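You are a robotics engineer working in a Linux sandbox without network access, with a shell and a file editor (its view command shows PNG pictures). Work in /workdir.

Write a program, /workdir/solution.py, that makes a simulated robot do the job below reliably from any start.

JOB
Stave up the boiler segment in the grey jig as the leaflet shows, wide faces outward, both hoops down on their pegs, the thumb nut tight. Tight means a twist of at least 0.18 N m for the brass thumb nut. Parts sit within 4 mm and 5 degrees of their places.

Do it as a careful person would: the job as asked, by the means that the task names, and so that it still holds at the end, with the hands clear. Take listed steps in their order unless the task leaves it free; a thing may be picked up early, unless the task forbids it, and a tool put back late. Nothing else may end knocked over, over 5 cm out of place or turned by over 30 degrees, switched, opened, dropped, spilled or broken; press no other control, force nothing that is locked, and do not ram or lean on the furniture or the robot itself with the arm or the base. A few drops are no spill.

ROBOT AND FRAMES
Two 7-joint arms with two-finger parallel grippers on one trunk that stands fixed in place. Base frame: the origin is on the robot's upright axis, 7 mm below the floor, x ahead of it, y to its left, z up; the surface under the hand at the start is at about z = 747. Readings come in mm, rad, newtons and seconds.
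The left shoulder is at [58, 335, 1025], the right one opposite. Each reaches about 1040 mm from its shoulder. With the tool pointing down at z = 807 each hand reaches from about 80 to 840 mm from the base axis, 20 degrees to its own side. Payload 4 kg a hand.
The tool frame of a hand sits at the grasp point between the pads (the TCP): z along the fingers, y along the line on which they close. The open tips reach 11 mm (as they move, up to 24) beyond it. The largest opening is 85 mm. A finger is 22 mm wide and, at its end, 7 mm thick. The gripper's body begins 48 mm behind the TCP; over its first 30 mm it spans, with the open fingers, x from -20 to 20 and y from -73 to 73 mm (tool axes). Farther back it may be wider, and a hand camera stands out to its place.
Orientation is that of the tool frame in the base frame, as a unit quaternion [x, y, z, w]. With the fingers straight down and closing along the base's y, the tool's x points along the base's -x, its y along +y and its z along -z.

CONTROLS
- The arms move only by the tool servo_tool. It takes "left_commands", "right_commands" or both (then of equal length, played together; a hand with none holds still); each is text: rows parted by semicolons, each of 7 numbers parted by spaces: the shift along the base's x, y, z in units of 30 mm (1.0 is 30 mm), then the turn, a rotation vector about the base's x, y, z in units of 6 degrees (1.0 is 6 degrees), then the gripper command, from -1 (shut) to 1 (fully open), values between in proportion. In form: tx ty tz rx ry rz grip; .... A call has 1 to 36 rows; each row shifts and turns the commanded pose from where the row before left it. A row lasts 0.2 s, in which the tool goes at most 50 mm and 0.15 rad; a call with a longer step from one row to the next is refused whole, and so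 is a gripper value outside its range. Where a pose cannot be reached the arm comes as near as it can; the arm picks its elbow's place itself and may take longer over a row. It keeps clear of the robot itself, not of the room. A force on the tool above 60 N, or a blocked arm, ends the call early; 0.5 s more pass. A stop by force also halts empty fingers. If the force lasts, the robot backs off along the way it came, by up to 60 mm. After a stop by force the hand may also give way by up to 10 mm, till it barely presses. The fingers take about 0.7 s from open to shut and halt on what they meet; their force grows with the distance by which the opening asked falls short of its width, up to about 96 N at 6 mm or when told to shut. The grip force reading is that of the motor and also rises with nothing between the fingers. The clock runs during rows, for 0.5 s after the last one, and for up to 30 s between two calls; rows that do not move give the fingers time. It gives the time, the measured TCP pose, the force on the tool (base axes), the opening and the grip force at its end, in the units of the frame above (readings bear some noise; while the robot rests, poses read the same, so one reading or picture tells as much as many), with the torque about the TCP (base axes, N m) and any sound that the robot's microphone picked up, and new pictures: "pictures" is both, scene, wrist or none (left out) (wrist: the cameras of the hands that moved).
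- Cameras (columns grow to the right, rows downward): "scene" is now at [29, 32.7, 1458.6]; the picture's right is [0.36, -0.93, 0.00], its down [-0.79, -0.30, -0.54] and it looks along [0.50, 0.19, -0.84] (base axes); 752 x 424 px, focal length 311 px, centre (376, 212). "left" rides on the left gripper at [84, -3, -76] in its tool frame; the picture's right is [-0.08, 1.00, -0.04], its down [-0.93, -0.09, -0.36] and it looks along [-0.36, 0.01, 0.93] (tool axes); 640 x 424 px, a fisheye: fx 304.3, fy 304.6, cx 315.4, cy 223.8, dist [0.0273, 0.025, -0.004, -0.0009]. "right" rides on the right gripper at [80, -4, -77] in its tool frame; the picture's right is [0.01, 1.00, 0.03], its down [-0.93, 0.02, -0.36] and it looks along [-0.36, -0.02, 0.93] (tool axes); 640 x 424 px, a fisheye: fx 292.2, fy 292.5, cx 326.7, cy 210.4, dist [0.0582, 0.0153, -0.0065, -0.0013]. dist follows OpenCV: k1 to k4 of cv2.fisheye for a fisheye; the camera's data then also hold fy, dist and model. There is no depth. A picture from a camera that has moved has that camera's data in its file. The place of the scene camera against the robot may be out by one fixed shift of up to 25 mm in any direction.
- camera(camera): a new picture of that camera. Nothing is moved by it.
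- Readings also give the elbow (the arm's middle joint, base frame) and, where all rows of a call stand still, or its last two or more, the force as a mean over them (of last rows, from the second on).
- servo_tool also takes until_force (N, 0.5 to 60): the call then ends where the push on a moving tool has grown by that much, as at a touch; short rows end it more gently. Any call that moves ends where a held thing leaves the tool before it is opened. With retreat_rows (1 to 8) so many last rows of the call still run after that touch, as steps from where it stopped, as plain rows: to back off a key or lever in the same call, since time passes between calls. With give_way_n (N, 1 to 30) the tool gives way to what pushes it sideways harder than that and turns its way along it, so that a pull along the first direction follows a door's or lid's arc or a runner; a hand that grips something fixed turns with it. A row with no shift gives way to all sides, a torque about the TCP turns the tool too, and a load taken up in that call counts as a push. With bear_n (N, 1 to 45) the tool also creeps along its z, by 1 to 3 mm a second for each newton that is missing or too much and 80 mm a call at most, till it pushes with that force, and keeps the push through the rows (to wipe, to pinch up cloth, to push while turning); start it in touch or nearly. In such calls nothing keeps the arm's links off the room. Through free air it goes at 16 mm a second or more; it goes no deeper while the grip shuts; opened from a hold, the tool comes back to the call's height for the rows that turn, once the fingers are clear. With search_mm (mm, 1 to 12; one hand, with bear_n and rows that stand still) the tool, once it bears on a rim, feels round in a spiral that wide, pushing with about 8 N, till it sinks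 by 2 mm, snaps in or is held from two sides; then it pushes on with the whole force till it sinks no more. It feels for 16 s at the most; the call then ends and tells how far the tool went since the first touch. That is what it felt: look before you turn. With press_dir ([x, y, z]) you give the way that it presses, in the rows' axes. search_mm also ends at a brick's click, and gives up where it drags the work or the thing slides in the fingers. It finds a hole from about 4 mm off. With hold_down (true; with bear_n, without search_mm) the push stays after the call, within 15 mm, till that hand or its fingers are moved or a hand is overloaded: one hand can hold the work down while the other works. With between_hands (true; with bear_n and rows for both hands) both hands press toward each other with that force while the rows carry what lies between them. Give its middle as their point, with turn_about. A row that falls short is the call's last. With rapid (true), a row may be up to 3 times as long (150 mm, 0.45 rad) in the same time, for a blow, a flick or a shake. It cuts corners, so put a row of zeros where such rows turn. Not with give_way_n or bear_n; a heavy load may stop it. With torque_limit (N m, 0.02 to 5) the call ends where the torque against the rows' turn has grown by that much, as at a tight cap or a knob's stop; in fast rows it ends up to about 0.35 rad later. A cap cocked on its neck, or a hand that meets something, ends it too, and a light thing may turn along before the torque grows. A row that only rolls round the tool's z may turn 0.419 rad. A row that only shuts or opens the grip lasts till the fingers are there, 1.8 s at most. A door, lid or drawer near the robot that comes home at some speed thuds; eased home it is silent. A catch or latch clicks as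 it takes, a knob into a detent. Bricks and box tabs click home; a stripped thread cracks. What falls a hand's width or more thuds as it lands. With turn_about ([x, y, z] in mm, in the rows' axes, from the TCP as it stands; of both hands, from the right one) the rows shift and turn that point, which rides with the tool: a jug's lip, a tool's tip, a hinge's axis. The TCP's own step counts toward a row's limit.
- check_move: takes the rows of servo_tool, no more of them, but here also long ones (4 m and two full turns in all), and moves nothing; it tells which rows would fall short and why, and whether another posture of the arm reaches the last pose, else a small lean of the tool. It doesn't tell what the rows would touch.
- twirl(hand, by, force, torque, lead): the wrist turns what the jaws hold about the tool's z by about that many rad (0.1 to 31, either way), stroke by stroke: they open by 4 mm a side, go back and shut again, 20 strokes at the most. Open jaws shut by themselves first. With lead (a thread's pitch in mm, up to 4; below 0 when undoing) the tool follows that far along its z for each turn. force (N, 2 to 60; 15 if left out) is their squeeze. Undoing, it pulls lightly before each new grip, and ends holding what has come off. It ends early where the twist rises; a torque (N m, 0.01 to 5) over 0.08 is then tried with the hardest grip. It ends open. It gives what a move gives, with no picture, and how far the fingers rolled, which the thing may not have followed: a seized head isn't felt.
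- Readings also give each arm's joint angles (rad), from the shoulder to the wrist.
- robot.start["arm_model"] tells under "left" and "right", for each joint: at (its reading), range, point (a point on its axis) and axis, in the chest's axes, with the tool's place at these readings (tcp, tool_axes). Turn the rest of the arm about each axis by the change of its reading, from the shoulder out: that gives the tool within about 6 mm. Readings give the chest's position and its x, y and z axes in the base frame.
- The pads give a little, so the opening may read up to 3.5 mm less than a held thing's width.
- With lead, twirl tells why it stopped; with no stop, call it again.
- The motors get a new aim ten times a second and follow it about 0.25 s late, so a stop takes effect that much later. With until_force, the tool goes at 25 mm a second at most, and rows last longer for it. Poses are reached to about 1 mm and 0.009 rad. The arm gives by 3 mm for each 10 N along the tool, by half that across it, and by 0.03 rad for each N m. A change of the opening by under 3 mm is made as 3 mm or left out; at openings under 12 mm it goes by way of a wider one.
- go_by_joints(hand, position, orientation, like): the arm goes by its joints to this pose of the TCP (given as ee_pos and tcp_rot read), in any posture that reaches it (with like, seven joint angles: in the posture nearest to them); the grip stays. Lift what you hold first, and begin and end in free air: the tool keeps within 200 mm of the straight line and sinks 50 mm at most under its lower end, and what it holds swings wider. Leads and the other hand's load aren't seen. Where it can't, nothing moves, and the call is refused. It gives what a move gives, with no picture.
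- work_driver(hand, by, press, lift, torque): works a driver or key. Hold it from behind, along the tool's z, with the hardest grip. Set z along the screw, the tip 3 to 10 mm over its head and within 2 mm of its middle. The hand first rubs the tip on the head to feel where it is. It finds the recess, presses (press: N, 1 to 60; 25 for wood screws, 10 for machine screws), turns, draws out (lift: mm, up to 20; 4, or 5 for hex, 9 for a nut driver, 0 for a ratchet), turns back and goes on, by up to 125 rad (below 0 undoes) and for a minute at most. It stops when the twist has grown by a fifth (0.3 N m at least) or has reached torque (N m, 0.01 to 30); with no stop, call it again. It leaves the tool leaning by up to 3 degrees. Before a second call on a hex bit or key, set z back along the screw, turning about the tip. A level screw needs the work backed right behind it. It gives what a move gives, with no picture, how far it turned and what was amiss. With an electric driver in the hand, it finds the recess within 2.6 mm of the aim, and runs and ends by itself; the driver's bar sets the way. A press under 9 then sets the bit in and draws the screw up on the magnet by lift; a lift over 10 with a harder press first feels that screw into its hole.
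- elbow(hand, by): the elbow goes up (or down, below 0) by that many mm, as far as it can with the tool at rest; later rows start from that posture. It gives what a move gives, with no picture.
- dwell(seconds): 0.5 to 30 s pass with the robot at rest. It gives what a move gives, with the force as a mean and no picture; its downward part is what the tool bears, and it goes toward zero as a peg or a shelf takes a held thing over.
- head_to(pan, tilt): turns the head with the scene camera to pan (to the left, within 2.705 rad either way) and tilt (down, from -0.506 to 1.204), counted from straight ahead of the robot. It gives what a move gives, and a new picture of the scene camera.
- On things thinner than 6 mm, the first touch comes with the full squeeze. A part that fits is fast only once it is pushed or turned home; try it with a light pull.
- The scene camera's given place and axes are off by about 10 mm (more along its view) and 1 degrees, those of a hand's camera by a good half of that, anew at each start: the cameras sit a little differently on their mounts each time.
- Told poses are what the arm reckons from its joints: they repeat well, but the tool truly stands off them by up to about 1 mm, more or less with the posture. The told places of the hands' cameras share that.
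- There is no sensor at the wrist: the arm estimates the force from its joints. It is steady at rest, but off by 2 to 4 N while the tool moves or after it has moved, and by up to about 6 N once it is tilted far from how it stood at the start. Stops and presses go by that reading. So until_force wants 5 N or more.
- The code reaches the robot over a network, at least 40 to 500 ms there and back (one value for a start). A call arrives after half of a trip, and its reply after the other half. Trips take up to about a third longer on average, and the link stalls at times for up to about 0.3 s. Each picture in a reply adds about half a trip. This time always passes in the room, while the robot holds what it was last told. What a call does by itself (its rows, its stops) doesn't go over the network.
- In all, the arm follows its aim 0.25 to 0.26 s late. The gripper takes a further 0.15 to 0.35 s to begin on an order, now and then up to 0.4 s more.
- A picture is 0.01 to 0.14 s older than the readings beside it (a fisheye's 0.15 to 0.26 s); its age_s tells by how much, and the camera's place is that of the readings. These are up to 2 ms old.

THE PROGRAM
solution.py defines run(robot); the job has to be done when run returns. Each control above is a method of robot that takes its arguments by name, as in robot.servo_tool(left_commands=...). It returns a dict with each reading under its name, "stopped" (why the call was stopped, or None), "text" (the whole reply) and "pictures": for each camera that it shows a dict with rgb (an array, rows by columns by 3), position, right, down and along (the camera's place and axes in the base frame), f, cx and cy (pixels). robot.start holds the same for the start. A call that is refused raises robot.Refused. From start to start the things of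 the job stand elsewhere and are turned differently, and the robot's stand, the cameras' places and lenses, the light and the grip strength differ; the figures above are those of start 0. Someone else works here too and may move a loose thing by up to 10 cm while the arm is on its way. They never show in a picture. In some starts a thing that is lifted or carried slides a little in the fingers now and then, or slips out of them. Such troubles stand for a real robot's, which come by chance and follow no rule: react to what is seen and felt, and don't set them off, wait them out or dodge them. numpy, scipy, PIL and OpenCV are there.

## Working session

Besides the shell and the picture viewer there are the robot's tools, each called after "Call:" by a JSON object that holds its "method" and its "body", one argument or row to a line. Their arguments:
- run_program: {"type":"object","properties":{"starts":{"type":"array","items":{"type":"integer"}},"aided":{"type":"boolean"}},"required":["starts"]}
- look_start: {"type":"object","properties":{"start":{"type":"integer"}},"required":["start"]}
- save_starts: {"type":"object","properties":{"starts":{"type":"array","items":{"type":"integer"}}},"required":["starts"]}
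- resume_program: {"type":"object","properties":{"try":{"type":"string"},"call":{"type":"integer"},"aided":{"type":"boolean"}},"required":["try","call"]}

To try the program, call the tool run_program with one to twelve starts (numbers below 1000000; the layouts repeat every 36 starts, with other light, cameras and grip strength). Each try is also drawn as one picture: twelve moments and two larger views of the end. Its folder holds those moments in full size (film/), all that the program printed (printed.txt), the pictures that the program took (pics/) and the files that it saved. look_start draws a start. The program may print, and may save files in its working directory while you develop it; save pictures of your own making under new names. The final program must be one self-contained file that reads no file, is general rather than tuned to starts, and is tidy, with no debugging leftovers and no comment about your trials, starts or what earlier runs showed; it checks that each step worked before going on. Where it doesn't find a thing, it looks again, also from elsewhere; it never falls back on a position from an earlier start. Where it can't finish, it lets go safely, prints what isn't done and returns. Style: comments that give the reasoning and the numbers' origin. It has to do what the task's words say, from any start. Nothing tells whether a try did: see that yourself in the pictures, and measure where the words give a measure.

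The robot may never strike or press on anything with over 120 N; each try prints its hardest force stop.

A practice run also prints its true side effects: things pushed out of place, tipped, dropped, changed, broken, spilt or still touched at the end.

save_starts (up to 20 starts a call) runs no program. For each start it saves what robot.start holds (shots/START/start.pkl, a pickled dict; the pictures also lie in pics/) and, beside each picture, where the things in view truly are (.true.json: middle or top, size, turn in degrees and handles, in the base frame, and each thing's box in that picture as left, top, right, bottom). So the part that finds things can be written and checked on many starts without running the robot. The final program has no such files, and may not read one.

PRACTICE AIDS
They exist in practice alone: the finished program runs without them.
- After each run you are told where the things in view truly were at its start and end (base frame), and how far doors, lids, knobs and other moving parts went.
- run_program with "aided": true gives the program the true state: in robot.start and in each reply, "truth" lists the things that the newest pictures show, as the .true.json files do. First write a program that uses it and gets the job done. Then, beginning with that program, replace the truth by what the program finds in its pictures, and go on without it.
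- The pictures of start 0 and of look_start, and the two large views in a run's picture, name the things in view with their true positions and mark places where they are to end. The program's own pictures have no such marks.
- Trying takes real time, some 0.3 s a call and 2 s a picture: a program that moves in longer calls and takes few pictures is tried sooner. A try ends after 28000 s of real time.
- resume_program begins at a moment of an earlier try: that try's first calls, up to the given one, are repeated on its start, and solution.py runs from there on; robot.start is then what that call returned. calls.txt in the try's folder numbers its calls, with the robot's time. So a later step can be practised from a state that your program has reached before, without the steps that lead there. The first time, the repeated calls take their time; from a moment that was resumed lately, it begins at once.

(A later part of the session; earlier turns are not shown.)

Call:
{"method": "run_program", "body": {
  "starts": [0,3,4,7,8,10,14,16],
  "aided": true
}}

```text
start 0: the program crashed; ended at 12 s after 1 calls; force stops 0; side effects: none; picture: runs/016_start0/film.png
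truly, at the start (base frame, mm): bossed former middle [557.0, 269.0, 759.0], turned -69.0 degrees; bossed former middle [311.0, -77.0, 759.0], turned 123.0 degrees; long spacer sleeve middle [426.0, 123.0, 773.0], turned 45.0 degrees; bevelled stave middle [668.0, 243.0, 794.0], turned -130.0 degrees; bevelled stave middle [646.0, 217.0, 794.0], turned -130.0 degrees; bevelled stave middle [625.0, 190.0, 794.0], turned -130.0 degrees; bevelled stave middle [700.0, 216.0, 794.0], turned -130.0 degrees; bevelled stave middle [678.0, 190.0, 794.0], turned -130.0 degrees; bevelled stave middle [657.0, 164.0, 794.0], turned -130.0 degrees; bevelled stave middle [441.0, -31.0, 794.0], turned -130.0 degrees; bevelled stave middle [419.0, -58.0, 794.0], turned -130.0 degrees; bevelled stave middle [398.0, -84.0, 794.0], turned -130.0 degrees; bevelled stave middle [473.0, -58.0, 794.0], turned -130.0 degrees; bevelled stave middle [451.0, -84.0, 794.0], turned -130.0 degrees; bevelled stave middle [430.0, -110.0, 794.0], turned -130.0 degrees; clamping hoop middle [751.0, 92.0, 754.0], turned -139.0 degrees
truly, at the end (base frame, mm): bossed former middle [557.0, 269.0, 759.0], turned -69.0 degrees; bossed former middle [311.0, -77.0, 759.0], turned 123.0 degrees; long spacer sleeve middle [426.0, 123.0, 773.0], turned 45.0 degrees; bevelled stave middle [668.0, 243.0, 794.0], turned -130.0 degrees; bevelled stave middle [646.0, 217.0, 794.0], turned -130.0 degrees; bevelled stave middle [625.0, 190.0, 794.0], turned -130.0 degrees; bevelled stave middle [700.0, 216.0, 794.0], turned -130.0 degrees; bevelled stave middle [678.0, 190.0, 794.0], turned -130.0 degrees; bevelled stave middle [657.0, 164.0, 794.0], turned -130.0 degrees; bevelled stave middle [441.0, -31.0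, 794.0], turned -130.0 degrees; bevelled stave middle [419.0, -58.0, 794.0], turned -130.0 degrees; bevelled stave middle [398.0, -84.0, 794.0], turned -130.0 degrees; bevelled stave middle [473.0, -58.0, 794.0], turned -130.0 degrees; bevelled stave middle [451.0, -84.0, 794.0], turned -130.0 degrees; bevelled stave middle [430.0, -110.0, 794.0], turned -130.0 degrees; clamping hoop middle [751.0, 92.0, 754.0], turned -139.0 degrees
Traceback (most recent call last):
  File "solution.py", line 1907, in run
    try: _run0(robot)
         ~~~~~^^^^^^^
  File "solution.py", line 1878, in run
    steps[0][1]()
    ~~~~~~~~~~~^^
  File "solution.py", line 1917, in wrapped
    r = f(*a, **k)
  File "solution.py", line 1108, in survey
    arm.unwind()
    ~~~~~~~~~~^^
  File "solution.py", line 752, in unwind
    self.link.call("go_by_joints", hand=self.side, position=self.home[:3, 3].tolist(), like=PARKED_JOINTS,
    ~~~~~~~~~~~~~~^^^^^^^^^^^^^^^^^^^^^^^^^^^^^^^^^^^^^^^^^^^^^^^^^^^^^^^^^^^^^^^^^^^^^^^^^^^^^^^^^^^^^^^^
  File "solution.py", line 1901, in _call
    log('#%d' % _N[0], q['time_s'], side[0], control[:5], '/'.join(names), q[side + '_ee_pos'], 'F', q[side + '_contact_force'], 'w', q[side + '_gripper_width'], q[side + '_finger_force'], 'j', np.round(q[side + '_joint angles'], 1).tolist(), *([] if control == 'camera' else ex))
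    ~~~^^^^^^^^^^^^^^^^^^^^^^^^^^^^^^^^^^^^^^^^^^^^^^^^^^^^^^^^^^^^^^^^^^^^^^^^^^^^^^^^^^^^^^^^^^^^^^^^^^^^^^^^^^^^^^^^^^^^^^^^^^^^^^^^^^^^^^^^^^^^^^^^^^^^^^^^^^^^^^^^^^^^^^^^^^^^^^^^^^^^^^^^^^^^^^^^^^^^^^^^^^^^^^^^^^^^^^^^^^^^^^^^^^^^^^^^^^^^^^^^^^^^^^^^^^^^^^^^^^^^^^^^^^^^^^^^^
  File "solution.py", line 1889, in log
    with open('log.txt', 'a') as f: print(*a, file=f)
                                    ~~~~~^^^^^^^^^^^^
TypeError: print() got an unexpected keyword argument 'file'

During handling of the above exception, another exception occurred:

Traceback (most recent call last):
  File "solution.py", line 1908, in run
    except Exception: log(_tb.format_exc()); print(_tb.format_exc()[-300:])
                      ~~~^^^^^^^^^^^^^^^^^^
  File "solution.py", line 1889, in log
    with open('log.txt', 'a') as f: print(*a, file=f)
                                    ~~~~~^^^^^^^^^^^^
TypeError: print() got an unexpected keyword argument 'file'

start 3: the program crashed; ended at 12 s after 1 calls; force stops 0; side effects: none; picture: runs/016_start3/film.png
truly, at the start (base frame, mm): bossed former middle [362.0, 188.0, 754.0], turned -53.0 degrees; bossed former middle [347.0, -143.0, 754.0], turned 135.0 degrees; long spacer sleeve middle [391.0, 11.0, 767.0], turned -138.0 degrees; bevelled stave middle [490.0, 207.0, 789.0], turned -94.0 degrees; bevelled stave middle [488.0, 173.0, 789.0], turned -94.0 degrees; bevelled stave middle [485.0, 139.0, 789.0], turned -94.0 degrees; bevelled stave middle [531.0, 204.0, 789.0], turned -94.0 degrees; bevelled stave middle [529.0, 170.0, 789.0], turned -94.0 degrees; bevelled stave middle [527.0, 136.0, 789.0], turned -94.0 degrees; bevelled stave middle [467.0, -148.0, 789.0], turned -94.0 degrees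; bevelled stave middle [465.0, -182.0, 789.0], turned -94.0 degrees; bevelled stave middle [462.0, -216.0, 789.0], turned -94.0 degrees; bevelled stave middle [508.0, -151.0, 789.0], turned -94.0 degrees; bevelled stave middle [506.0, -185.0, 789.0], turned -94.0 degrees; bevelled stave middle [504.0, -219.0, 789.0], turned -94.0 degrees; clamping hoop middle [603.0, 179.0, 748.0], turned -86.0 degrees
truly, at the end (base frame, mm): bossed former middle [362.0, 188.0, 754.0], turned -53.0 degrees; bossed former middle [347.0, -143.0, 754.0], turned 135.0 degrees; long spacer sleeve middle [391.0, 11.0, 767.0], turned -138.0 degrees; bevelled stave middle [490.0, 207.0, 789.0], turned -94.0 degrees; bevelled stave middle [488.0, 173.0, 789.0], turned -94.0 degrees; bevelled stave middle [485.0, 139.0, 789.0], turned -94.0 degrees; bevelled stave middle [531.0, 204.0, 789.0], turned -94.0 degrees; bevelled stave middle [529.0, 170.0, 789.0], turned -94.0 degrees; bevelled stave middle [527.0, 136.0, 789.0], turned -94.0 degrees; bevelled stave middle [467.0, -148.0, 789.0], turned -94.0 degrees; bevelled stave middle [465.0, -182.0, 789.0], turned -94.0 degrees; bevelled stave middle [462.0, -216.0, 789.0], turned -94.0 degrees; bevelled stave middle [508.0, -151.0, 789.0], turned -94.0 degrees; bevelled stave middle [506.0, -185.0, 789.0], turned -94.0 degrees; bevelled stave middle [504.0, -219.0, 789.0], turned -94.0 degrees; clamping hoop middle [603.0, 179.0, 748.0], turned -86.0 degrees
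Traceback (most recent call last):
  File "solution.py", line 1907, in run
    try: _run0(robot)
         ~~~~~^^^^^^^
  File "solution.py", line 1878, in run
    steps[0][1]()
    ~~~~~~~~~~~^^
  File "solution.py", line 1917, in wrapped
    r = f(*a, **k)
  File "solution.py", line 1108, in survey
    arm.unwind()
    ~~~~~~~~~~^^
  File "solution.py", line 752, in unwind
    self.link.call("go_by_joints", hand=self.side, position=self.home[:3, 3].tolist(), like=PARKED_JOINTS,
    ~~~~~~~~~~~~~~^^^^^^^^^^^^^^^^^^^^^^^^^^^^^^^^^^^^^^^^^^^^^^^^^^^^^^^^^^^^^^^^^^^^^^^^^^^^^^^^^^^^^^^^
  File "solution.py", line 1901, in _call
    log('#%d' % _N[0], q['time_s'], side[0], control[:5], '/'.join(names), q[side + '_ee_pos'], 'F', q[side + '_contact_force'], 'w', q[side + '_gripper_width'], q[side + '_finger_force'], 'j', np.round(q[side + '_joint angles'], 1).tolist(), *([] if control == 'camera' else ex))
    ~~~^^^^^^^^^^^^^^^^^^^^^^^^^^^^^^^^^^^^^^^^^^^^^^^^^^^^^^^^^^^^^^^^^^^^^^^^^^^^^^^^^^^^^^^^^^^^^^^^^^^^^^^^^^^^^^^^^^^^^^^^^^^^^^^^^^^^^^^^^^^^^^^^^^^^^^^^^^^^^^^^^^^^^^^^^^^^^^^^^^^^^^^^^^^^^^^^^^^^^^^^^^^^^^^^^^^^^^^^^^^^^^^^^^^^^^^^^^^^^^^^^^^^^^^^^^^^^^^^^^^^^^^^^^^^^^^^^
  File "solution.py", line 1889, in log
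    with open('log.txt', 'a') as f: print(*a, file=f)
                                    ~~~~~^^^^^^^^^^^^
TypeError: print() got an unexpected keyword argument 'file'

During handling of the above exception, another exception occurred:

Traceback (most recent call last):
  File "solution.py", line 1908, in run
    except Exception: log(_tb.format_exc()); print(_tb.format_exc()[-300:])
                      ~~~^^^^^^^^^^^^^^^^^^
  File "solution.py", line 1889, in log
    with open('log.txt', 'a') as f: print(*a, file=f)
                                    ~~~~~^^^^^^^^^^^^
TypeError: print() got an unexpected keyword argument 'file'

start 4: the program crashed; ended at 12 s after 1 calls; force stops 0; side effects: none; picture: runs/016_start4/film.png
truly, at the start (base frame, mm): bossed former middle [627.0, 58.0, 743.0], turned -31.0 degrees; bossed former middle [346.0, -152.0, 743.0], turned -116.0 degrees; long spacer sleeve middle [372.0, -69.0, 756.0], turned -65.0 degrees; bevelled stave middle [712.0, 9.0, 779.0], turned -140.0 degrees; bevelled stave middle [685.0, -13.0, 779.0], turned -140.0 degrees; bevelled stave middle [658.0, -35.0, 779.0], turned -140.0 degrees; bevelled stave middle [739.0, -23.0, 779.0], turned -140.0 degrees; bevelled stave middle [712.0, -46.0, 779.0], turned -140.0 degrees; bevelled stave middle [685.0, -68.0, 779.0], turned -140.0 degrees; bevelled stave middle [438.0, -218.0, 779.0], turned -140.0 degrees; bevelled stave middle [411.0, -240.0, 779.0], turned -140.0 degrees; bevelled stave middle [384.0, -263.0, 779.0], turned -140.0 degrees; bevelled stave middle [465.0, -251.0, 779.0], turned -140.0 degrees; bevelled stave middle [438.0, -273.0, 779.0], turned -140.0 degrees; bevelled stave middle [411.0, -295.0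, 779.0], turned -140.0 degrees; clamping hoop middle [789.0, -161.0, 737.0], turned -132.0 degrees
truly, at the end (base frame, mm): bossed former middle [627.0, 58.0, 743.0], turned -31.0 degrees; bossed former middle [346.0, -152.0, 743.0], turned -116.0 degrees; long spacer sleeve middle [372.0, -69.0, 756.0], turned -65.0 degrees; bevelled stave middle [712.0, 9.0, 779.0], turned -140.0 degrees; bevelled stave middle [685.0, -13.0, 779.0], turned -140.0 degrees; bevelled stave middle [658.0, -35.0, 779.0], turned -140.0 degrees; bevelled stave middle [739.0, -23.0, 779.0], turned -140.0 degrees; bevelled stave middle [712.0, -46.0, 779.0], turned -140.0 degrees; bevelled stave middle [685.0, -68.0, 779.0], turned -140.0 degrees; bevelled stave middle [438.0, -218.0, 779.0], turned -140.0 degrees; bevelled stave middle [411.0, -240.0, 779.0], turned -140.0 degrees; bevelled stave middle [384.0, -263.0, 779.0], turned -140.0 degrees; bevelled stave middle [465.0, -251.0, 779.0], turned -140.0 degrees; bevelled stave middle [438.0, -273.0, 779.0], turned -140.0 degrees; bevelled stave middle [411.0, -295.0, 779.0], turned -140.0 degrees; clamping hoop middle [789.0, -161.0, 737.0], turned -132.0 degrees
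Traceback (most recent call last):
  File "solution.py", line 1907, in run
    try: _run0(robot)
         ~~~~~^^^^^^^
  File "solution.py", line 1878, in run
    steps[0][1]()
    ~~~~~~~~~~~^^
  File "solution.py", line 1917, in wrapped
    r = f(*a, **k)
  File "solution.py", line 1108, in survey
    arm.unwind()
    ~~~~~~~~~~^^
  File "solution.py", line 752, in unwind
    self.link.call("go_by_joints", hand=self.side, position=self.home[:3, 3].tolist(), like=PARKED_JOINTS,
    ~~~~~~~~~~~~~~^^^^^^^^^^^^^^^^^^^^^^^^^^^^^^^^^^^^^^^^^^^^^^^^^^^^^^^^^^^^^^^^^^^^^^^^^^^^^^^^^^^^^^^^
  File "solution.py", line 1901, in _call
    log('#%d' % _N[0], q['time_s'], side[0], control[:5], '/'.join(names), q[side + '_ee_pos'], 'F', q[side + '_contact_force'], 'w', q[side + '_gripper_width'], q[side + '_finger_force'], 'j', np.round(q[side + '_joint angles'], 1).tolist(), *([] if control == 'camera' else ex))
    ~~~^^^^^^^^^^^^^^^^^^^^^^^^^^^^^^^^^^^^^^^^^^^^^^^^^^^^^^^^^^^^^^^^^^^^^^^^^^^^^^^^^^^^^^^^^^^^^^^^^^^^^^^^^^^^^^^^^^^^^^^^^^^^^^^^^^^^^^^^^^^^^^^^^^^^^^^^^^^^^^^^^^^^^^^^^^^^^^^^^^^^^^^^^^^^^^^^^^^^^^^^^^^^^^^^^^^^^^^^^^^^^^^^^^^^^^^^^^^^^^^^^^^^^^^^^^^^^^^^^^^^^^^^^^^^^^^^^
  File "solution.py", line 1889, in log
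    with open('log.txt', 'a') as f: print(*a, file=f)
                                    ~~~~~^^^^^^^^^^^^
TypeError: print() got an unexpected keyword argument 'file'

During handling of the above exception, another exception occurred:

Traceback (most recent call last):
  File "solution.py", line 1908, in run
    except Exception: log(_tb.format_exc()); print(_tb.format_exc()[-300:])
                      ~~~^^^^^^^^^^^^^^^^^^
  File "solution.py", line 1889, in log
    with open('log.txt', 'a') as f: print(*a, file=f)
                                    ~~~~~^^^^^^^^^^^^
TypeError: print() got an unexpected keyword argument 'file'

start 7: the program crashed; ended at 13 s after 1 calls; force stops 0; side effects: none; picture: runs/016_start7/film.png
truly, at the start (base frame, mm): bossed former middle [575.0, 235.0, 755.0], turned 130.0 degrees; bossed former middle [370.0, -36.0, 755.0], turned 113.0 degrees; long spacer sleeve middle [701.0, -103.0, 769.0], turned -112.0 degrees; bevelled stave middle [736.0, 218.0, 792.0], turned -128.0 degrees; bevelled stave middle [714.0, 191.0, 792.0], turned -128.0 degrees; bevelled stave middle [693.0, 163.0, 792.0], turned -128.0 degrees; bevelled stave middle [770.0, 192.0, 792.0], turned -128.0 degrees; bevelled stave middle [748.0, 164.0, 792.0], turned -128.0 degrees; bevelled stave middle [726.0, 136.0, 792.0], turned -128.0 degrees; bevelled stave middle [515.0, -61.0, 792.0], turned -128.0 degrees; bevelled stave middle [493.0, -88.0, 792.0], turned -128.0 degrees; bevelled stave middle [471.0, -116.0, 792.0], turned -128.0 degrees; bevelled stave middle [549.0, -87.0, 792.0], turned -128.0 degrees; bevelled stave middle [527.0, -115.0, 792.0], turned -128.0 degrees; bevelled stave middle [505.0, -143.0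, 792.0], turned -128.0 degrees; clamping hoop middle [834.0, 132.0, 750.0], turned -108.0 degrees
truly, at the end (base frame, mm): bossed former middle [575.0, 235.0, 755.0], turned 130.0 degrees; bossed former middle [370.0, -36.0, 755.0], turned 113.0 degrees; long spacer sleeve middle [701.0, -103.0, 769.0], turned -112.0 degrees; bevelled stave middle [736.0, 218.0, 792.0], turned -128.0 degrees; bevelled stave middle [714.0, 191.0, 792.0], turned -128.0 degrees; bevelled stave middle [693.0, 163.0, 792.0], turned -128.0 degrees; bevelled stave middle [770.0, 192.0, 792.0], turned -128.0 degrees; bevelled stave middle [748.0, 164.0, 792.0], turned -128.0 degrees; bevelled stave middle [726.0, 136.0, 792.0], turned -128.0 degrees; bevelled stave middle [515.0, -61.0, 792.0], turned -128.0 degrees; bevelled stave middle [493.0, -88.0, 792.0], turned -128.0 degrees; bevelled stave middle [471.0, -116.0, 792.0], turned -128.0 degrees; bevelled stave middle [549.0, -87.0, 792.0], turned -128.0 degrees; bevelled stave middle [527.0, -115.0, 792.0], turned -128.0 degrees; bevelled stave middle [505.0, -143.0, 792.0], turned -128.0 degrees; clamping hoop middle [834.0, 132.0, 750.0], turned -108.0 degrees
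Traceback (most recent call last):
  File "solution.py", line 1907, in run
    try: _run0(robot)
         ~~~~~^^^^^^^
  File "solution.py", line 1878, in run
    steps[0][1]()
    ~~~~~~~~~~~^^
  File "solution.py", line 1917, in wrapped
    r = f(*a, **k)
  File "solution.py", line 1108, in survey
    arm.unwind()
    ~~~~~~~~~~^^
  File "solution.py", line 752, in unwind
    self.link.call("go_by_joints", hand=self.side, position=self.home[:3, 3].tolist(), like=PARKED_JOINTS,
    ~~~~~~~~~~~~~~^^^^^^^^^^^^^^^^^^^^^^^^^^^^^^^^^^^^^^^^^^^^^^^^^^^^^^^^^^^^^^^^^^^^^^^^^^^^^^^^^^^^^^^^
  File "solution.py", line 1901, in _call
    log('#%d' % _N[0], q['time_s'], side[0], control[:5], '/'.join(names), q[side + '_ee_pos'], 'F', q[side + '_contact_force'], 'w', q[side + '_gripper_width'], q[side + '_finger_force'], 'j', np.round(q[side + '_joint angles'], 1).tolist(), *([] if control == 'camera' else ex))
    ~~~^^^^^^^^^^^^^^^^^^^^^^^^^^^^^^^^^^^^^^^^^^^^^^^^^^^^^^^^^^^^^^^^^^^^^^^^^^^^^^^^^^^^^^^^^^^^^^^^^^^^^^^^^^^^^^^^^^^^^^^^^^^^^^^^^^^^^^^^^^^^^^^^^^^^^^^^^^^^^^^^^^^^^^^^^^^^^^^^^^^^^^^^^^^^^^^^^^^^^^^^^^^^^^^^^^^^^^^^^^^^^^^^^^^^^^^^^^^^^^^^^^^^^^^^^^^^^^^^^^^^^^^^^^^^^^^^^
  File "solution.py", line 1889, in log
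    with open('log.txt', 'a') as f: print(*a, file=f)
                                    ~~~~~^^^^^^^^^^^^
TypeError: print() got an unexpected keyword argument 'file'

During handling of the above exception, another exception occurred:

Traceback (most recent call last):
  File "solution.py", line 1908, in run
    except Exception: log(_tb.format_exc()); print(_tb.format_exc()[-300:])
                      ~~~^^^^^^^^^^^^^^^^^^
  File "solution.py", line 1889, in log
    with open('log.txt', 'a') as f: print(*a, file=f)
                                    ~~~~~^^^^^^^^^^^^
TypeError: print() got an unexpected keyword argument 'file'

start 8: the program crashed; ended at 12 s after 1 calls; force stops 0; side effects: none; picture: runs/016_start8/film.png
truly, at the start (base frame, mm): bossed former middle [658.0, 326.0, 743.0], turned 153.0 degrees; bossed former middle [409.0, 111.0, 743.0], turned 9.0 degrees; long spacer sleeve middle [566.0, 289.0, 756.0], turned 57.0 degrees; bevelled stave middle [733.0, 281.0, 778.0], turned -133.0 degrees; bevelled stave middle [710.0, 256.0, 778.0], turned -133.0 degrees; bevelled stave middle [687.0, 232.0, 778.0], turned -133.0 degrees; bevelled stave middle [763.0, 253.0, 778.0], turned -133.0 degrees; bevelled stave middle [740.0, 228.0, 778.0], turned -133.0 degrees; bevelled stave middle [717.0, 204.0, 778.0], turned -133.0 degrees; bevelled stave middle [491.0, 19.0, 778.0], turned -133.0 degrees; bevelled stave middle [469.0, -6.0, 778.0], turned -133.0 degrees; bevelled stave middle [446.0, -30.0, 778.0], turned -133.0 degrees; bevelled stave middle [521.0, -9.0, 778.0], turned -133.0 degrees; bevelled stave middle [499.0, -33.0, 778.0], turned -133.0 degrees; bevelled stave middle [476.0, -58.0, 778.0], turned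 -133.0 degrees; clamping hoop middle [814.0, 142.0, 738.0], turned -106.0 degrees
truly, at the end (base frame, mm): bossed former middle [658.0, 326.0, 743.0], turned 153.0 degrees; bossed former middle [409.0, 111.0, 743.0], turned 9.0 degrees; long spacer sleeve middle [566.0, 289.0, 756.0], turned 57.0 degrees; bevelled stave middle [733.0, 281.0, 778.0], turned -133.0 degrees; bevelled stave middle [710.0, 256.0, 778.0], turned -133.0 degrees; bevelled stave middle [687.0, 232.0, 778.0], turned -133.0 degrees; bevelled stave middle [763.0, 253.0, 778.0], turned -133.0 degrees; bevelled stave middle [740.0, 228.0, 778.0], turned -133.0 degrees; bevelled stave middle [717.0, 204.0, 778.0], turned -133.0 degrees; bevelled stave middle [491.0, 19.0, 778.0], turned -133.0 degrees; bevelled stave middle [469.0, -6.0, 778.0], turned -133.0 degrees; bevelled stave middle [446.0, -30.0, 778.0], turned -133.0 degrees; bevelled stave middle [521.0, -9.0, 778.0], turned -133.0 degrees; bevelled stave middle [499.0, -33.0, 778.0], turned -133.0 degrees; bevelled stave middle [476.0, -58.0, 778.0], turned -133.0 degrees; clamping hoop middle [814.0, 142.0, 738.0], turned -106.0 degrees
Traceback (most recent call last):
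  File "solution.py", line 1907, in run
    try: _run0(robot)
         ~~~~~^^^^^^^
  File "solution.py", line 1878, in run
    steps[0][1]()
    ~~~~~~~~~~~^^
  File "solution.py", line 1917, in wrapped
    r = f(*a, **k)
  File "solution.py", line 1108, in survey
    arm.unwind()
    ~~~~~~~~~~^^
  File "solution.py", line 752, in unwind
    self.link.call("go_by_joints", hand=self.side, position=self.home[:3, 3].tolist(), like=PARKED_JOINTS,
    ~~~~~~~~~~~~~~^^^^^^^^^^^^^^^^^^^^^^^^^^^^^^^^^^^^^^^^^^^^^^^^^^^^^^^^^^^^^^^^^^^^^^^^^^^^^^^^^^^^^^^^
  File "solution.py", line 1901, in _call
    log('#%d' % _N[0], q['time_s'], side[0], control[:5], '/'.join(names), q[side + '_ee_pos'], 'F', q[side + '_contact_force'], 'w', q[side + '_gripper_width'], q[side + '_finger_force'], 'j', np.round(q[side + '_joint angles'], 1).tolist(), *([] if control == 'camera' else ex))
    ~~~^^^^^^^^^^^^^^^^^^^^^^^^^^^^^^^^^^^^^^^^^^^^^^^^^^^^^^^^^^^^^^^^^^^^^^^^^^^^^^^^^^^^^^^^^^^^^^^^^^^^^^^^^^^^^^^^^^^^^^^^^^^^^^^^^^^^^^^^^^^^^^^^^^^^^^^^^^^^^^^^^^^^^^^^^^^^^^^^^^^^^^^^^^^^^^^^^^^^^^^^^^^^^^^^^^^^^^^^^^^^^^^^^^^^^^^^^^^^^^^^^^^^^^^^^^^^^^^^^^^^^^^^^^^^^^^^^
  File "solution.py", line 1889, in log
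    with open('log.txt', 'a') as f: print(*a, file=f)
                                    ~~~~~^^^^^^^^^^^^
TypeError: print() got an unexpected keyword argument 'file'

During handling of the above exception, another exception occurred:

Traceback (most recent call last):
  File "solution.py", line 1908, in run
    except Exception: log(_tb.format_exc()); print(_tb.format_exc()[-300:])
                      ~~~^^^^^^^^^^^^^^^^^^
  File "solution.py", line 1889, in log
    with open('log.txt', 'a') as f: print(*a, file=f)
                                    ~~~~~^^^^^^^^^^^^
TypeError: print() got an unexpected keyword argument 'file'

start 10: the program crashed; ended at 12 s after 1 calls; force stops 0; side effects: none; picture: runs/016_start10/film.png
truly, at the start (base frame, mm): bossed former middle [642.0, 302.0, 743.0], turned 55.0 degrees; bossed former middle [389.0, -12.0, 743.0], turned 48.0 degrees; long spacer sleeve middle [577.0, 169.0, 756.0], turned 175.0 degrees; bevelled stave middle [718.0, 221.0, 778.0], turned -135.0 degrees; bevelled stave middle [694.0, 196.0, 778.0], turned -135.0 degrees; bevelled stave middle [669.0, 171.0, 778.0], turned -135.0 degrees; bevelled stave middle [748.0, 190.0, 778.0], turned -135.0 degrees; bevelled stave middle [724.0, 166.0, 778.0], turned -135.0 degrees; bevelled stave middle [699.0, 141.0, 778.0], turned -135.0 degrees; bevelled stave middle [466.0, -31.0, 778.0], turned -135.0 degrees; bevelled stave middle [442.0, -55.0, 778.0], turned -135.0 degrees; bevelled stave middle [417.0, -80.0, 778.0], turned -135.0 degrees; bevelled stave middle [496.0, -61.0, 778.0], turned -135.0 degrees; bevelled stave middle [472.0, -86.0, 778.0], turned -135.0 degrees; bevelled stave middle [447.0, -110.0, 778.0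], turned -135.0 degrees; clamping hoop middle [783.0, 95.0, 737.0], turned -119.0 degrees
truly, at the end (base frame, mm): bossed former middle [642.0, 302.0, 743.0], turned 55.0 degrees; bossed former middle [389.0, -12.0, 743.0], turned 48.0 degrees; long spacer sleeve middle [577.0, 169.0, 756.0], turned 175.0 degrees; bevelled stave middle [718.0, 221.0, 778.0], turned -135.0 degrees; bevelled stave middle [694.0, 196.0, 778.0], turned -135.0 degrees; bevelled stave middle [669.0, 171.0, 778.0], turned -135.0 degrees; bevelled stave middle [748.0, 190.0, 778.0], turned -135.0 degrees; bevelled stave middle [724.0, 166.0, 778.0], turned -135.0 degrees; bevelled stave middle [699.0, 141.0, 778.0], turned -135.0 degrees; bevelled stave middle [466.0, -31.0, 778.0], turned -135.0 degrees; bevelled stave middle [442.0, -55.0, 778.0], turned -135.0 degrees; bevelled stave middle [417.0, -80.0, 778.0], turned -135.0 degrees; bevelled stave middle [496.0, -61.0, 778.0], turned -135.0 degrees; bevelled stave middle [472.0, -86.0, 778.0], turned -135.0 degrees; bevelled stave middle [447.0, -110.0, 778.0], turned -135.0 degrees; clamping hoop middle [783.0, 95.0, 737.0], turned -119.0 degrees
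Traceback (most recent call last):
  File "solution.py", line 1907, in run
    try: _run0(robot)
         ~~~~~^^^^^^^
  File "solution.py", line 1878, in run
    steps[0][1]()
    ~~~~~~~~~~~^^
  File "solution.py", line 1917, in wrapped
    r = f(*a, **k)
  File "solution.py", line 1108, in survey
    arm.unwind()
    ~~~~~~~~~~^^
  File "solution.py", line 752, in unwind
    self.link.call("go_by_joints", hand=self.side, position=self.home[:3, 3].tolist(), like=PARKED_JOINTS,
    ~~~~~~~~~~~~~~^^^^^^^^^^^^^^^^^^^^^^^^^^^^^^^^^^^^^^^^^^^^^^^^^^^^^^^^^^^^^^^^^^^^^^^^^^^^^^^^^^^^^^^^
  File "solution.py", line 1901, in _call
    log('#%d' % _N[0], q['time_s'], side[0], control[:5], '/'.join(names), q[side + '_ee_pos'], 'F', q[side + '_contact_force'], 'w', q[side + '_gripper_width'], q[side + '_finger_force'], 'j', np.round(q[side + '_joint angles'], 1).tolist(), *([] if control == 'camera' else ex))
    ~~~^^^^^^^^^^^^^^^^^^^^^^^^^^^^^^^^^^^^^^^^^^^^^^^^^^^^^^^^^^^^^^^^^^^^^^^^^^^^^^^^^^^^^^^^^^^^^^^^^^^^^^^^^^^^^^^^^^^^^^^^^^^^^^^^^^^^^^^^^^^^^^^^^^^^^^^^^^^^^^^^^^^^^^^^^^^^^^^^^^^^^^^^^^^^^^^^^^^^^^^^^^^^^^^^^^^^^^^^^^^^^^^^^^^^^^^^^^^^^^^^^^^^^^^^^^^^^^^^^^^^^^^^^^^^^^^^^
  File "solution.py", line 1889, in log
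    with open('log.txt', 'a') as f: print(*a, file=f)
                                    ~~~~~^^^^^^^^^^^^
TypeError: print() got an unexpected keyword argument 'file'

During handling of the above exception, another exception occurred:

Traceback (most recent call last):
  File "solution.py", line 1908, in run
    except Exception: log(_tb.format_exc()); print(_tb.format_exc()[-300:])
                      ~~~^^^^^^^^^^^^^^^^^^
  File "solution.py", line 1889, in log
    with open('log.txt', 'a') as f: print(*a, file=f)
                                    ~~~~~^^^^^^^^^^^^
TypeError: print() got an unexpected keyword argument 'file'

start 14: the program crashed; ended at 12 s after 1 calls; force stops 0; side effects: none; picture: runs/016_start14/film.png
truly, at the start (base frame, mm): bossed former middle [514.0, 75.0, 742.0], turned -46.0 degrees; bossed former middle [396.0, -75.0, 742.0], turned -20.0 degrees; long spacer sleeve middle [449.0, 12.0, 755.0], turned -135.0 degrees; bevelled stave middle [739.0, 137.0, 777.0], turned -136.0 degrees; bevelled stave middle [715.0, 114.0, 777.0], turned -136.0 degrees; bevelled stave middle [690.0, 90.0, 777.0], turned -136.0 degrees; bevelled stave middle [768.0, 108.0, 777.0], turned -136.0 degrees; bevelled stave middle [743.0, 84.0, 777.0], turned -136.0 degrees; bevelled stave middle [719.0, 61.0, 777.0], turned -136.0 degrees; bevelled stave middle [483.0, -110.0, 777.0], turned -136.0 degrees; bevelled stave middle [459.0, -134.0, 777.0], turned -136.0 degrees; bevelled stave middle [434.0, -157.0, 777.0], turned -136.0 degrees; bevelled stave middle [512.0, -140.0, 777.0], turned -136.0 degrees; bevelled stave middle [487.0, -163.0, 777.0], turned -136.0 degrees; bevelled stave middle [463.0, -187.0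, 777.0], turned -136.0 degrees; clamping hoop middle [800.0, 22.0, 737.0], turned -141.0 degrees
truly, at the end (base frame, mm): bossed former middle [514.0, 75.0, 742.0], turned -46.0 degrees; bossed former middle [396.0, -75.0, 742.0], turned -20.0 degrees; long spacer sleeve middle [449.0, 12.0, 755.0], turned -135.0 degrees; bevelled stave middle [739.0, 137.0, 777.0], turned -136.0 degrees; bevelled stave middle [715.0, 114.0, 777.0], turned -136.0 degrees; bevelled stave middle [690.0, 90.0, 777.0], turned -136.0 degrees; bevelled stave middle [768.0, 108.0, 777.0], turned -136.0 degrees; bevelled stave middle [743.0, 84.0, 777.0], turned -136.0 degrees; bevelled stave middle [719.0, 61.0, 777.0], turned -136.0 degrees; bevelled stave middle [483.0, -110.0, 777.0], turned -136.0 degrees; bevelled stave middle [459.0, -134.0, 777.0], turned -136.0 degrees; bevelled stave middle [434.0, -157.0, 777.0], turned -136.0 degrees; bevelled stave middle [512.0, -140.0, 777.0], turned -136.0 degrees; bevelled stave middle [487.0, -163.0, 777.0], turned -136.0 degrees; bevelled stave middle [463.0, -187.0, 777.0], turned -136.0 degrees; clamping hoop middle [800.0, 22.0, 737.0], turned -141.0 degrees
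Traceback (most recent call last):
  File "solution.py", line 1907, in run
    try: _run0(robot)
         ~~~~~^^^^^^^
  File "solution.py", line 1878, in run
    steps[0][1]()
    ~~~~~~~~~~~^^
  File "solution.py", line 1917, in wrapped
    r = f(*a, **k)
  File "solution.py", line 1108, in survey
    arm.unwind()
    ~~~~~~~~~~^^
  File "solution.py", line 752, in unwind
    self.link.call("go_by_joints", hand=self.side, position=self.home[:3, 3].tolist(), like=PARKED_JOINTS,
    ~~~~~~~~~~~~~~^^^^^^^^^^^^^^^^^^^^^^^^^^^^^^^^^^^^^^^^^^^^^^^^^^^^^^^^^^^^^^^^^^^^^^^^^^^^^^^^^^^^^^^^
  File "solution.py", line 1901, in _call
    log('#%d' % _N[0], q['time_s'], side[0], control[:5], '/'.join(names), q[side + '_ee_pos'], 'F', q[side + '_contact_force'], 'w', q[side + '_gripper_width'], q[side + '_finger_force'], 'j', np.round(q[side + '_joint angles'], 1).tolist(), *([] if control == 'camera' else ex))
    ~~~^^^^^^^^^^^^^^^^^^^^^^^^^^^^^^^^^^^^^^^^^^^^^^^^^^^^^^^^^^^^^^^^^^^^^^^^^^^^^^^^^^^^^^^^^^^^^^^^^^^^^^^^^^^^^^^^^^^^^^^^^^^^^^^^^^^^^^^^^^^^^^^^^^^^^^^^^^^^^^^^^^^^^^^^^^^^^^^^^^^^^^^^^^^^^^^^^^^^^^^^^^^^^^^^^^^^^^^^^^^^^^^^^^^^^^^^^^^^^^^^^^^^^^^^^^^^^^^^^^^^^^^^^^^^^^^^^
  File "solution.py", line 1889, in log
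    with open('log.txt', 'a') as f: print(*a, file=f)
                                    ~~~~~^^^^^^^^^^^^
TypeError: print() got an unexpected keyword argument 'file'

During handling of the above exception, another exception occurred:

Traceback (most recent call last):
  File "solution.py", line 1908, in run
    except Exception: log(_tb.format_exc()); print(_tb.format_exc()[-300:])
                      ~~~^^^^^^^^^^^^^^^^^^
  File "solution.py", line 1889, in log
    with open('log.txt', 'a') as f: print(*a, file=f)
                                    ~~~~~^^^^^^^^^^^^
TypeError: print() got an unexpected keyword argument 'file'

start 16: the program crashed; ended at 12 s after 1 calls; force stops 0; side effects: none; picture: runs/016_start16/film.png
truly, at the start (base frame, mm): bossed former middle [519.0, 83.0, 758.0], turned 46.0 degrees; bossed former middle [305.0, -116.0, 758.0], turned -8.0 degrees; long spacer sleeve middle [386.0, -103.0, 772.0], turned -128.0 degrees; bevelled stave middle [680.0, 76.0, 794.0], turned -136.0 degrees; bevelled stave middle [654.0, 52.0, 794.0], turned -136.0 degrees; bevelled stave middle [629.0, 27.0, 794.0], turned -136.0 degrees; bevelled stave middle [710.0, 45.0, 794.0], turned -136.0 degrees; bevelled stave middle [684.0, 21.0, 794.0], turned -136.0 degrees; bevelled stave middle [659.0, -4.0, 794.0], turned -136.0 degrees; bevelled stave middle [423.0, -171.0, 794.0], turned -136.0 degrees; bevelled stave middle [398.0, -195.0, 794.0], turned -136.0 degrees; bevelled stave middle [372.0, -220.0, 794.0], turned -136.0 degrees; bevelled stave middle [454.0, -202.0, 794.0], turned -136.0 degrees; bevelled stave middle [428.0, -227.0, 794.0], turned -136.0 degrees; bevelled stave middle [402.0, -251.0, 794.0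], turned -136.0 degrees; clamping hoop middle [675.0, -204.0, 752.0], turned 32.0 degrees
truly, at the end (base frame, mm): bossed former middle [519.0, 83.0, 758.0], turned 46.0 degrees; bossed former middle [305.0, -116.0, 758.0], turned -8.0 degrees; long spacer sleeve middle [386.0, -103.0, 772.0], turned -128.0 degrees; bevelled stave middle [680.0, 76.0, 794.0], turned -136.0 degrees; bevelled stave middle [654.0, 52.0, 794.0], turned -136.0 degrees; bevelled stave middle [629.0, 27.0, 794.0], turned -136.0 degrees; bevelled stave middle [710.0, 45.0, 794.0], turned -136.0 degrees; bevelled stave middle [684.0, 21.0, 794.0], turned -136.0 degrees; bevelled stave middle [659.0, -4.0, 794.0], turned -136.0 degrees; bevelled stave middle [423.0, -171.0, 794.0], turned -136.0 degrees; bevelled stave middle [398.0, -195.0, 794.0], turned -136.0 degrees; bevelled stave middle [372.0, -220.0, 794.0], turned -136.0 degrees; bevelled stave middle [454.0, -202.0, 794.0], turned -136.0 degrees; bevelled stave middle [428.0, -227.0, 794.0], turned -136.0 degrees; bevelled stave middle [402.0, -251.0, 794.0], turned -136.0 degrees; clamping hoop middle [675.0, -204.0, 752.0], turned 32.0 degrees
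Traceback (most recent call last):
  File "solution.py", line 1907, in run
    try: _run0(robot)
         ~~~~~^^^^^^^
  File "solution.py", line 1878, in run
    steps[0][1]()
    ~~~~~~~~~~~^^
  File "solution.py", line 1917, in wrapped
    r = f(*a, **k)
  File "solution.py", line 1108, in survey
    arm.unwind()
    ~~~~~~~~~~^^
  File "solution.py", line 752, in unwind
    self.link.call("go_by_joints", hand=self.side, position=self.home[:3, 3].tolist(), like=PARKED_JOINTS,
    ~~~~~~~~~~~~~~^^^^^^^^^^^^^^^^^^^^^^^^^^^^^^^^^^^^^^^^^^^^^^^^^^^^^^^^^^^^^^^^^^^^^^^^^^^^^^^^^^^^^^^^
  File "solution.py", line 1901, in _call
    log('#%d' % _N[0], q['time_s'], side[0], control[:5], '/'.join(names), q[side + '_ee_pos'], 'F', q[side + '_contact_force'], 'w', q[side + '_gripper_width'], q[side + '_finger_force'], 'j', np.round(q[side + '_joint angles'], 1).tolist(), *([] if control == 'camera' else ex))
    ~~~^^^^^^^^^^^^^^^^^^^^^^^^^^^^^^^^^^^^^^^^^^^^^^^^^^^^^^^^^^^^^^^^^^^^^^^^^^^^^^^^^^^^^^^^^^^^^^^^^^^^^^^^^^^^^^^^^^^^^^^^^^^^^^^^^^^^^^^^^^^^^^^^^^^^^^^^^^^^^^^^^^^^^^^^^^^^^^^^^^^^^^^^^^^^^^^^^^^^^^^^^^^^^^^^^^^^^^^^^^^^^^^^^^^^^^^^^^^^^^^^^^^^^^^^^^^^^^^^^^^^^^^^^^^^^^^^^
  File "solution.py", line 1889, in log
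    with open('log.txt', 'a') as f: print(*a, file=f)
                                    ~~~~~^^^^^^^^^^^^
TypeError: print() got an unexpected keyword argument 'file'

During handling of the above exception, another exception occurred:

Traceback (most recent call last):
  File "solution.py", line 1908, in run
    except Exception: log(_tb.format_exc()); print(_tb.format_exc()[-300:])
                      ~~~^^^^^^^^^^^^^^^^^^
  File "solution.py", line 1889, in log
    with open('log.txt', 'a') as f: print(*a, file=f)
                                    ~~~~~^^^^^^^^^^^^
TypeError: print() got an unexpected keyword argument 'file'
```

```bash
cd /workdir/dev && cat hooks.py && cat build.py && cat sm.py
```

```text
# ---- development hooks ----
import time as _time, traceback as _tb, pickle as _pk, sys as _sys
np.set_printoptions(suppress=True, precision=2, linewidth=220)
def log(*a):
    with open('log.txt', 'a') as f: print(*a, file=f)
_KNOWN = ('time_s', 'left_', 'right_', 'chest', 'head pan', 'left joints allow', 'right joints allow')
_call0 = Link.call; _N = [0]; _META = {}
def _call(self, control, **k):
    _N[0] += 1
    r = _call0(self, control, **k)
    side = k.get('hand') or k.get('camera') or ('left' if 'left_commands' in k else 'right')
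    ex = [l.replace('the force on the tool changed by as much as was asked', 'touch').split('; the commanded pose now lies')[0] for l in r['text'].split('\n') if l and not l.startswith(_KNOWN)]
    names = [f.name for f in _tb.extract_stack()[:-1] if f.name not in ('follow', 'go', 'nudge', 'call', 'wrapped', 'move')][-2:]
    q = self.reply
    if side in ('left', 'right'):
        _META[_N[0]] = {key: q[key] for key in q if key.startswith(side)}
        log('#%d' % _N[0], q['time_s'], side[0], control[:5], '/'.join(names), q[side + '_ee_pos'], 'F', q[side + '_contact_force'], 'w', q[side + '_gripper_width'], q[side + '_finger_force'], 'j', np.round(q[side + '_joint angles'], 1).tolist(), *([] if control == 'camera' else ex))
    return r
Link.call = _call
_run0 = run
def run(robot):
    t = _time.process_time()
    try: _run0(robot)
    except Exception: log(_tb.format_exc()); print(_tb.format_exc()[-300:])
    _pk.dump(_META, open('meta.pkl', 'wb')); log('cpu', _time.process_time() - t)
def _rel(a, b):
    d = inverse(a) @ b
    return np.r_[d[:3, 3], turn_between(np.eye(4), d)].round(1).tolist()
def _wrap(cls, name, after=None, before=None):
    f = getattr(cls, name)
    def wrapped(*a, **k):
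        pre = before(*a, **k) if before else None
        r = f(*a, **k)
        if after: after(pre, r, *a, **k)
        return r
    setattr(cls, name, wrapped)
_J = []
def _state(s):
    _STATES[_N[0]] = dict(things=[(t.shape.name, t.pose.copy(), t.size, t in s.fitted) for t in s.things], mounts=[a.mount.pose.copy() for a in s.arms], loads=[(a.load.shape.name, a.held.copy()) if a.load else None for a in s.arms], aims=[(a.aim.copy(), a.opening) for a in s.arms])
    _pk.dump(_STATES, open('states.pkl', 'wb'))
_STATES = {}
_wrap(Eyes, 'survey', lambda p, r, s: (_state(s), log('SURVEY size', round(s.size, 3), s.jig.origin, [(t.shape.name[:4], round(float(t.support), 2), *apply(inverse(s.top), t.origin)[:2].round().tolist()) for t in s.things if t.shape is not STAVE])))
_wrap(Eyes, 'confirm', lambda p, r, s, t, v: log('  confirm', t.shape.name, round(t.support, 2), _rel(p, t.pose)), lambda s, t, v: (_state(s), t.pose.copy())[1])
_wrap(Hands, 'measure_load', lambda p, r, s, a: log('  inhand', a.load.shape.name, round(s.jig.support, 2), round(a.load.support, 2), _rel(p, a.held), '| steady %.2f slid %.2f' % tuple(g.support for g in s.DEBUG), tuple(_rel(*(g.pose for g in s.DEBUG))), _true(s, a.load)), lambda s, a: (_state(s), a.held.copy())[1])
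_wrap(Hands, 'pick', None, lambda s, t, p: log('PICK', t.shape.name, p.arm.side, round(p.cost, 2), 'tilt', round(angle(-Z, (t.pose @ p.grip.pose)[:3, 2])), 'at', apply(inverse(s.top), t.middle).round(), 'to', apply(inverse(s.top), p.goal[:3, 3]).round()))
_wrap(Arm, 'carry', lambda p, r, a, pose, *x, **k: log('     off', _rel(pose, a.carried)))
_wrap(Eyes, 'search_for', lambda p, r, s, t, pl, g: log('FOUND', round(t.support, 2), apply(inverse(s.top), t.middle).round(1), 'axes z', t.pose[2, :3].round(2)), lambda s, t, pl, g: (_state(s), log('LOST', t.shape.name, apply(inverse(s.top), pl).round())))
_wrap(Job, 'plan_pressing', lambda p, r, s, *a: (_state(s), _J.append(r), log('PRESS', [(round(angle(-Z, t[:3, 2])), apply(inverse(s.top), apply(t, -HAND * Z)).round().tolist()) for t in r])))
_wrap(Hands, 'together', lambda p, r, s, v, **k: k and log('PRESS short', [(a.tool - t)[:3, 3].round(1).tolist() for a, t in zip(s.arms, _J[-1])], [a.reading('contact_force').tolist() for a in s.arms]))
def _true(s, t):
    T = s.link.reply.get('truth') or []
    T = [x for x in (T['things'] if isinstance(T, dict) else T) if t.shape.name.split()[-1] in x['name'] and norm(t.middle - x['centre']) < 25]
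    if not T: return ''
    x = min(T, key=lambda x: norm(t.middle - x['centre']))
    return 'true %s tilt %s/%.0f' % (tuple((x['centre'] - t.middle).round(1).tolist()), x['tilt'], angle(t.axis, Z))
_wrap(Eyes, 'inspect', lambda p, r, s, g: log('INSPECT', g.shape.name, round(g.support, 2), '>', round(r.support, 2), apply(inverse(s.top), r.middle).round(1), 'z', r.pose[2, :3].round(2), _true(s, r)), lambda s, g: _state(s))
_wrap(Hands, 'drag', None, lambda s, t: (_state(s), log('DRAG', t.shape.name)))
_wrap(Hands, 'lay_aside', None, lambda s, a: (_state(s), log('ASIDE')))
_wrap(Job, 'check_ring', lambda p, r, s: log('RING', [round(float(t.support), 2) for t in s.all(STAVE)]), lambda s: _state(s))
_print = print
def print(*a): log('PRINT', *a); _print(*a)
import glob,sys
src=''.join(open(f).read() for f in sorted(glob.glob('/workdir/src/[0-9]*.py'))).rstrip()+'\n'
open('/workdir/dev/sol.py','w').write(src)
for f in sys.argv[1:]:
    if f!='final': src+='\n\n'+open('/workdir/dev/'+f+'.py').read()
if sys.argv[1:]: open('/workdir/solution.py','w').write(src)
"""compact summary of what is unusual: sm.py 013 [start] [all]"""
import sys,re,glob
ALLROWS='all' in sys.argv; A=[a for a in sys.argv if a!='all']
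for f in sorted(glob.glob(f'/workdir/runs/{A[1]}_start{A[2] if A[2:] else "*"}/log.txt')):
    L=open(f).read().split('\n'); row=''; n=''; odd=False; T=[l.split()[1] for l in L if l[:1]=='#'][-1]; lows=[]
    print('==',f.split('/')[-2],T,'s',*[l[:10] for l in L if l.startswith('cpu')],*['ring%.2f'%min(eval(l[5:])) for l in L if l.startswith('RING')])
    def fl(v): return ','.join('%g'%x for x in v)
    def flush():
        global row,odd
        if row and (odd or ALLROWS): print(row)
        row='';odd=False
    for i,l in enumerate(L):
        w=l.split()
        if not w or w[0] in ('off','SURVEY','cpu','RING'): continue
        if l[0]=='#':
            n=w[0]
            if 'lower/carry' in l and L[i+1].startswith('     off'):
                o=eval(L[i+1][8:]); row+=' low(%g,%g,%.1f)'%(o[0],o[1],o[2]-3); odd|=abs(o[2]-3)>2.5 and 'hoop' not in row
            elif 'feel_in' in l: row+=' FEEL'+(re.search(r'touch: (\[.*?\])',l) or [0,''])[1]; odd=True
            elif w[3]=='twirl': row+=' tw%s'%re.search(r'rolled: (\S+)',l)[1][:4]+'!'*('stopped' in l)
            elif 'stopped' in l or 'sound' in l or 'reach' in l: row+=' STOP(%s %s %s)'%(n,w[4],l[l.index(']',l.index(' j ['))+1:][:70].strip()); odd=True
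        elif w[0]=='PICK':
            flush(); row=n+' '+w[1][:5]+' '+re.search(r'(left|right)',l)[1][0]+re.search(r'tilt (\d+)',l)[1]
            to=[float(x) for x in re.search(r'to \[(.*)\]',l)[1].split()]
            if abs(to[1])>60: row+=' RELAY(%s)'%fl(to); odd=True
        elif w[0]=='confirm':
            m=re.search(r'(\S+) (\[.*\])',l); v=eval(m[2]); row+=' c'+m[1]+('(%s)'%fl(v) if max(map(abs,v))>2.9 else ''); odd|=float(m[1])<.45 or max(map(abs,v))>3.5
        elif w[0]=='inhand':
            m=re.search(r'(\S+) (\S+) (\[.*\]) \| steady (\S+) slid (\S+) (\(.*?\))(?: true (\(.*\)) tilt (\S+)/(\S+))?',l); v=eval(m[3]); row+=' h%s/%s'%(m[4],m[5])+('(%s)'%fl(v) if max(map(abs,v))>1.7 else '')
            odd|=max(map(abs,v))>2
            if m[7] and (max(map(abs,eval(m[7])))>2.2 or abs(min(float(m[8]),180-float(m[8]))-min(float(m[9]),180-float(m[9])))>1.5): row+=' TRUE%s %s/%s'%(fl(eval(m[7])),m[8],m[9]); odd=True
        elif w[0]=='PRESS':
            if w[1]=='short': z=[x[2] for x in eval(l[12:l.index(']]')+2])]; row+=' press(%s)'%fl(z); odd|=max(z)>2
        else:
            odd=True; flush(); print('  '+re.sub(r' +',' ',l)[:170])
    flush()
```

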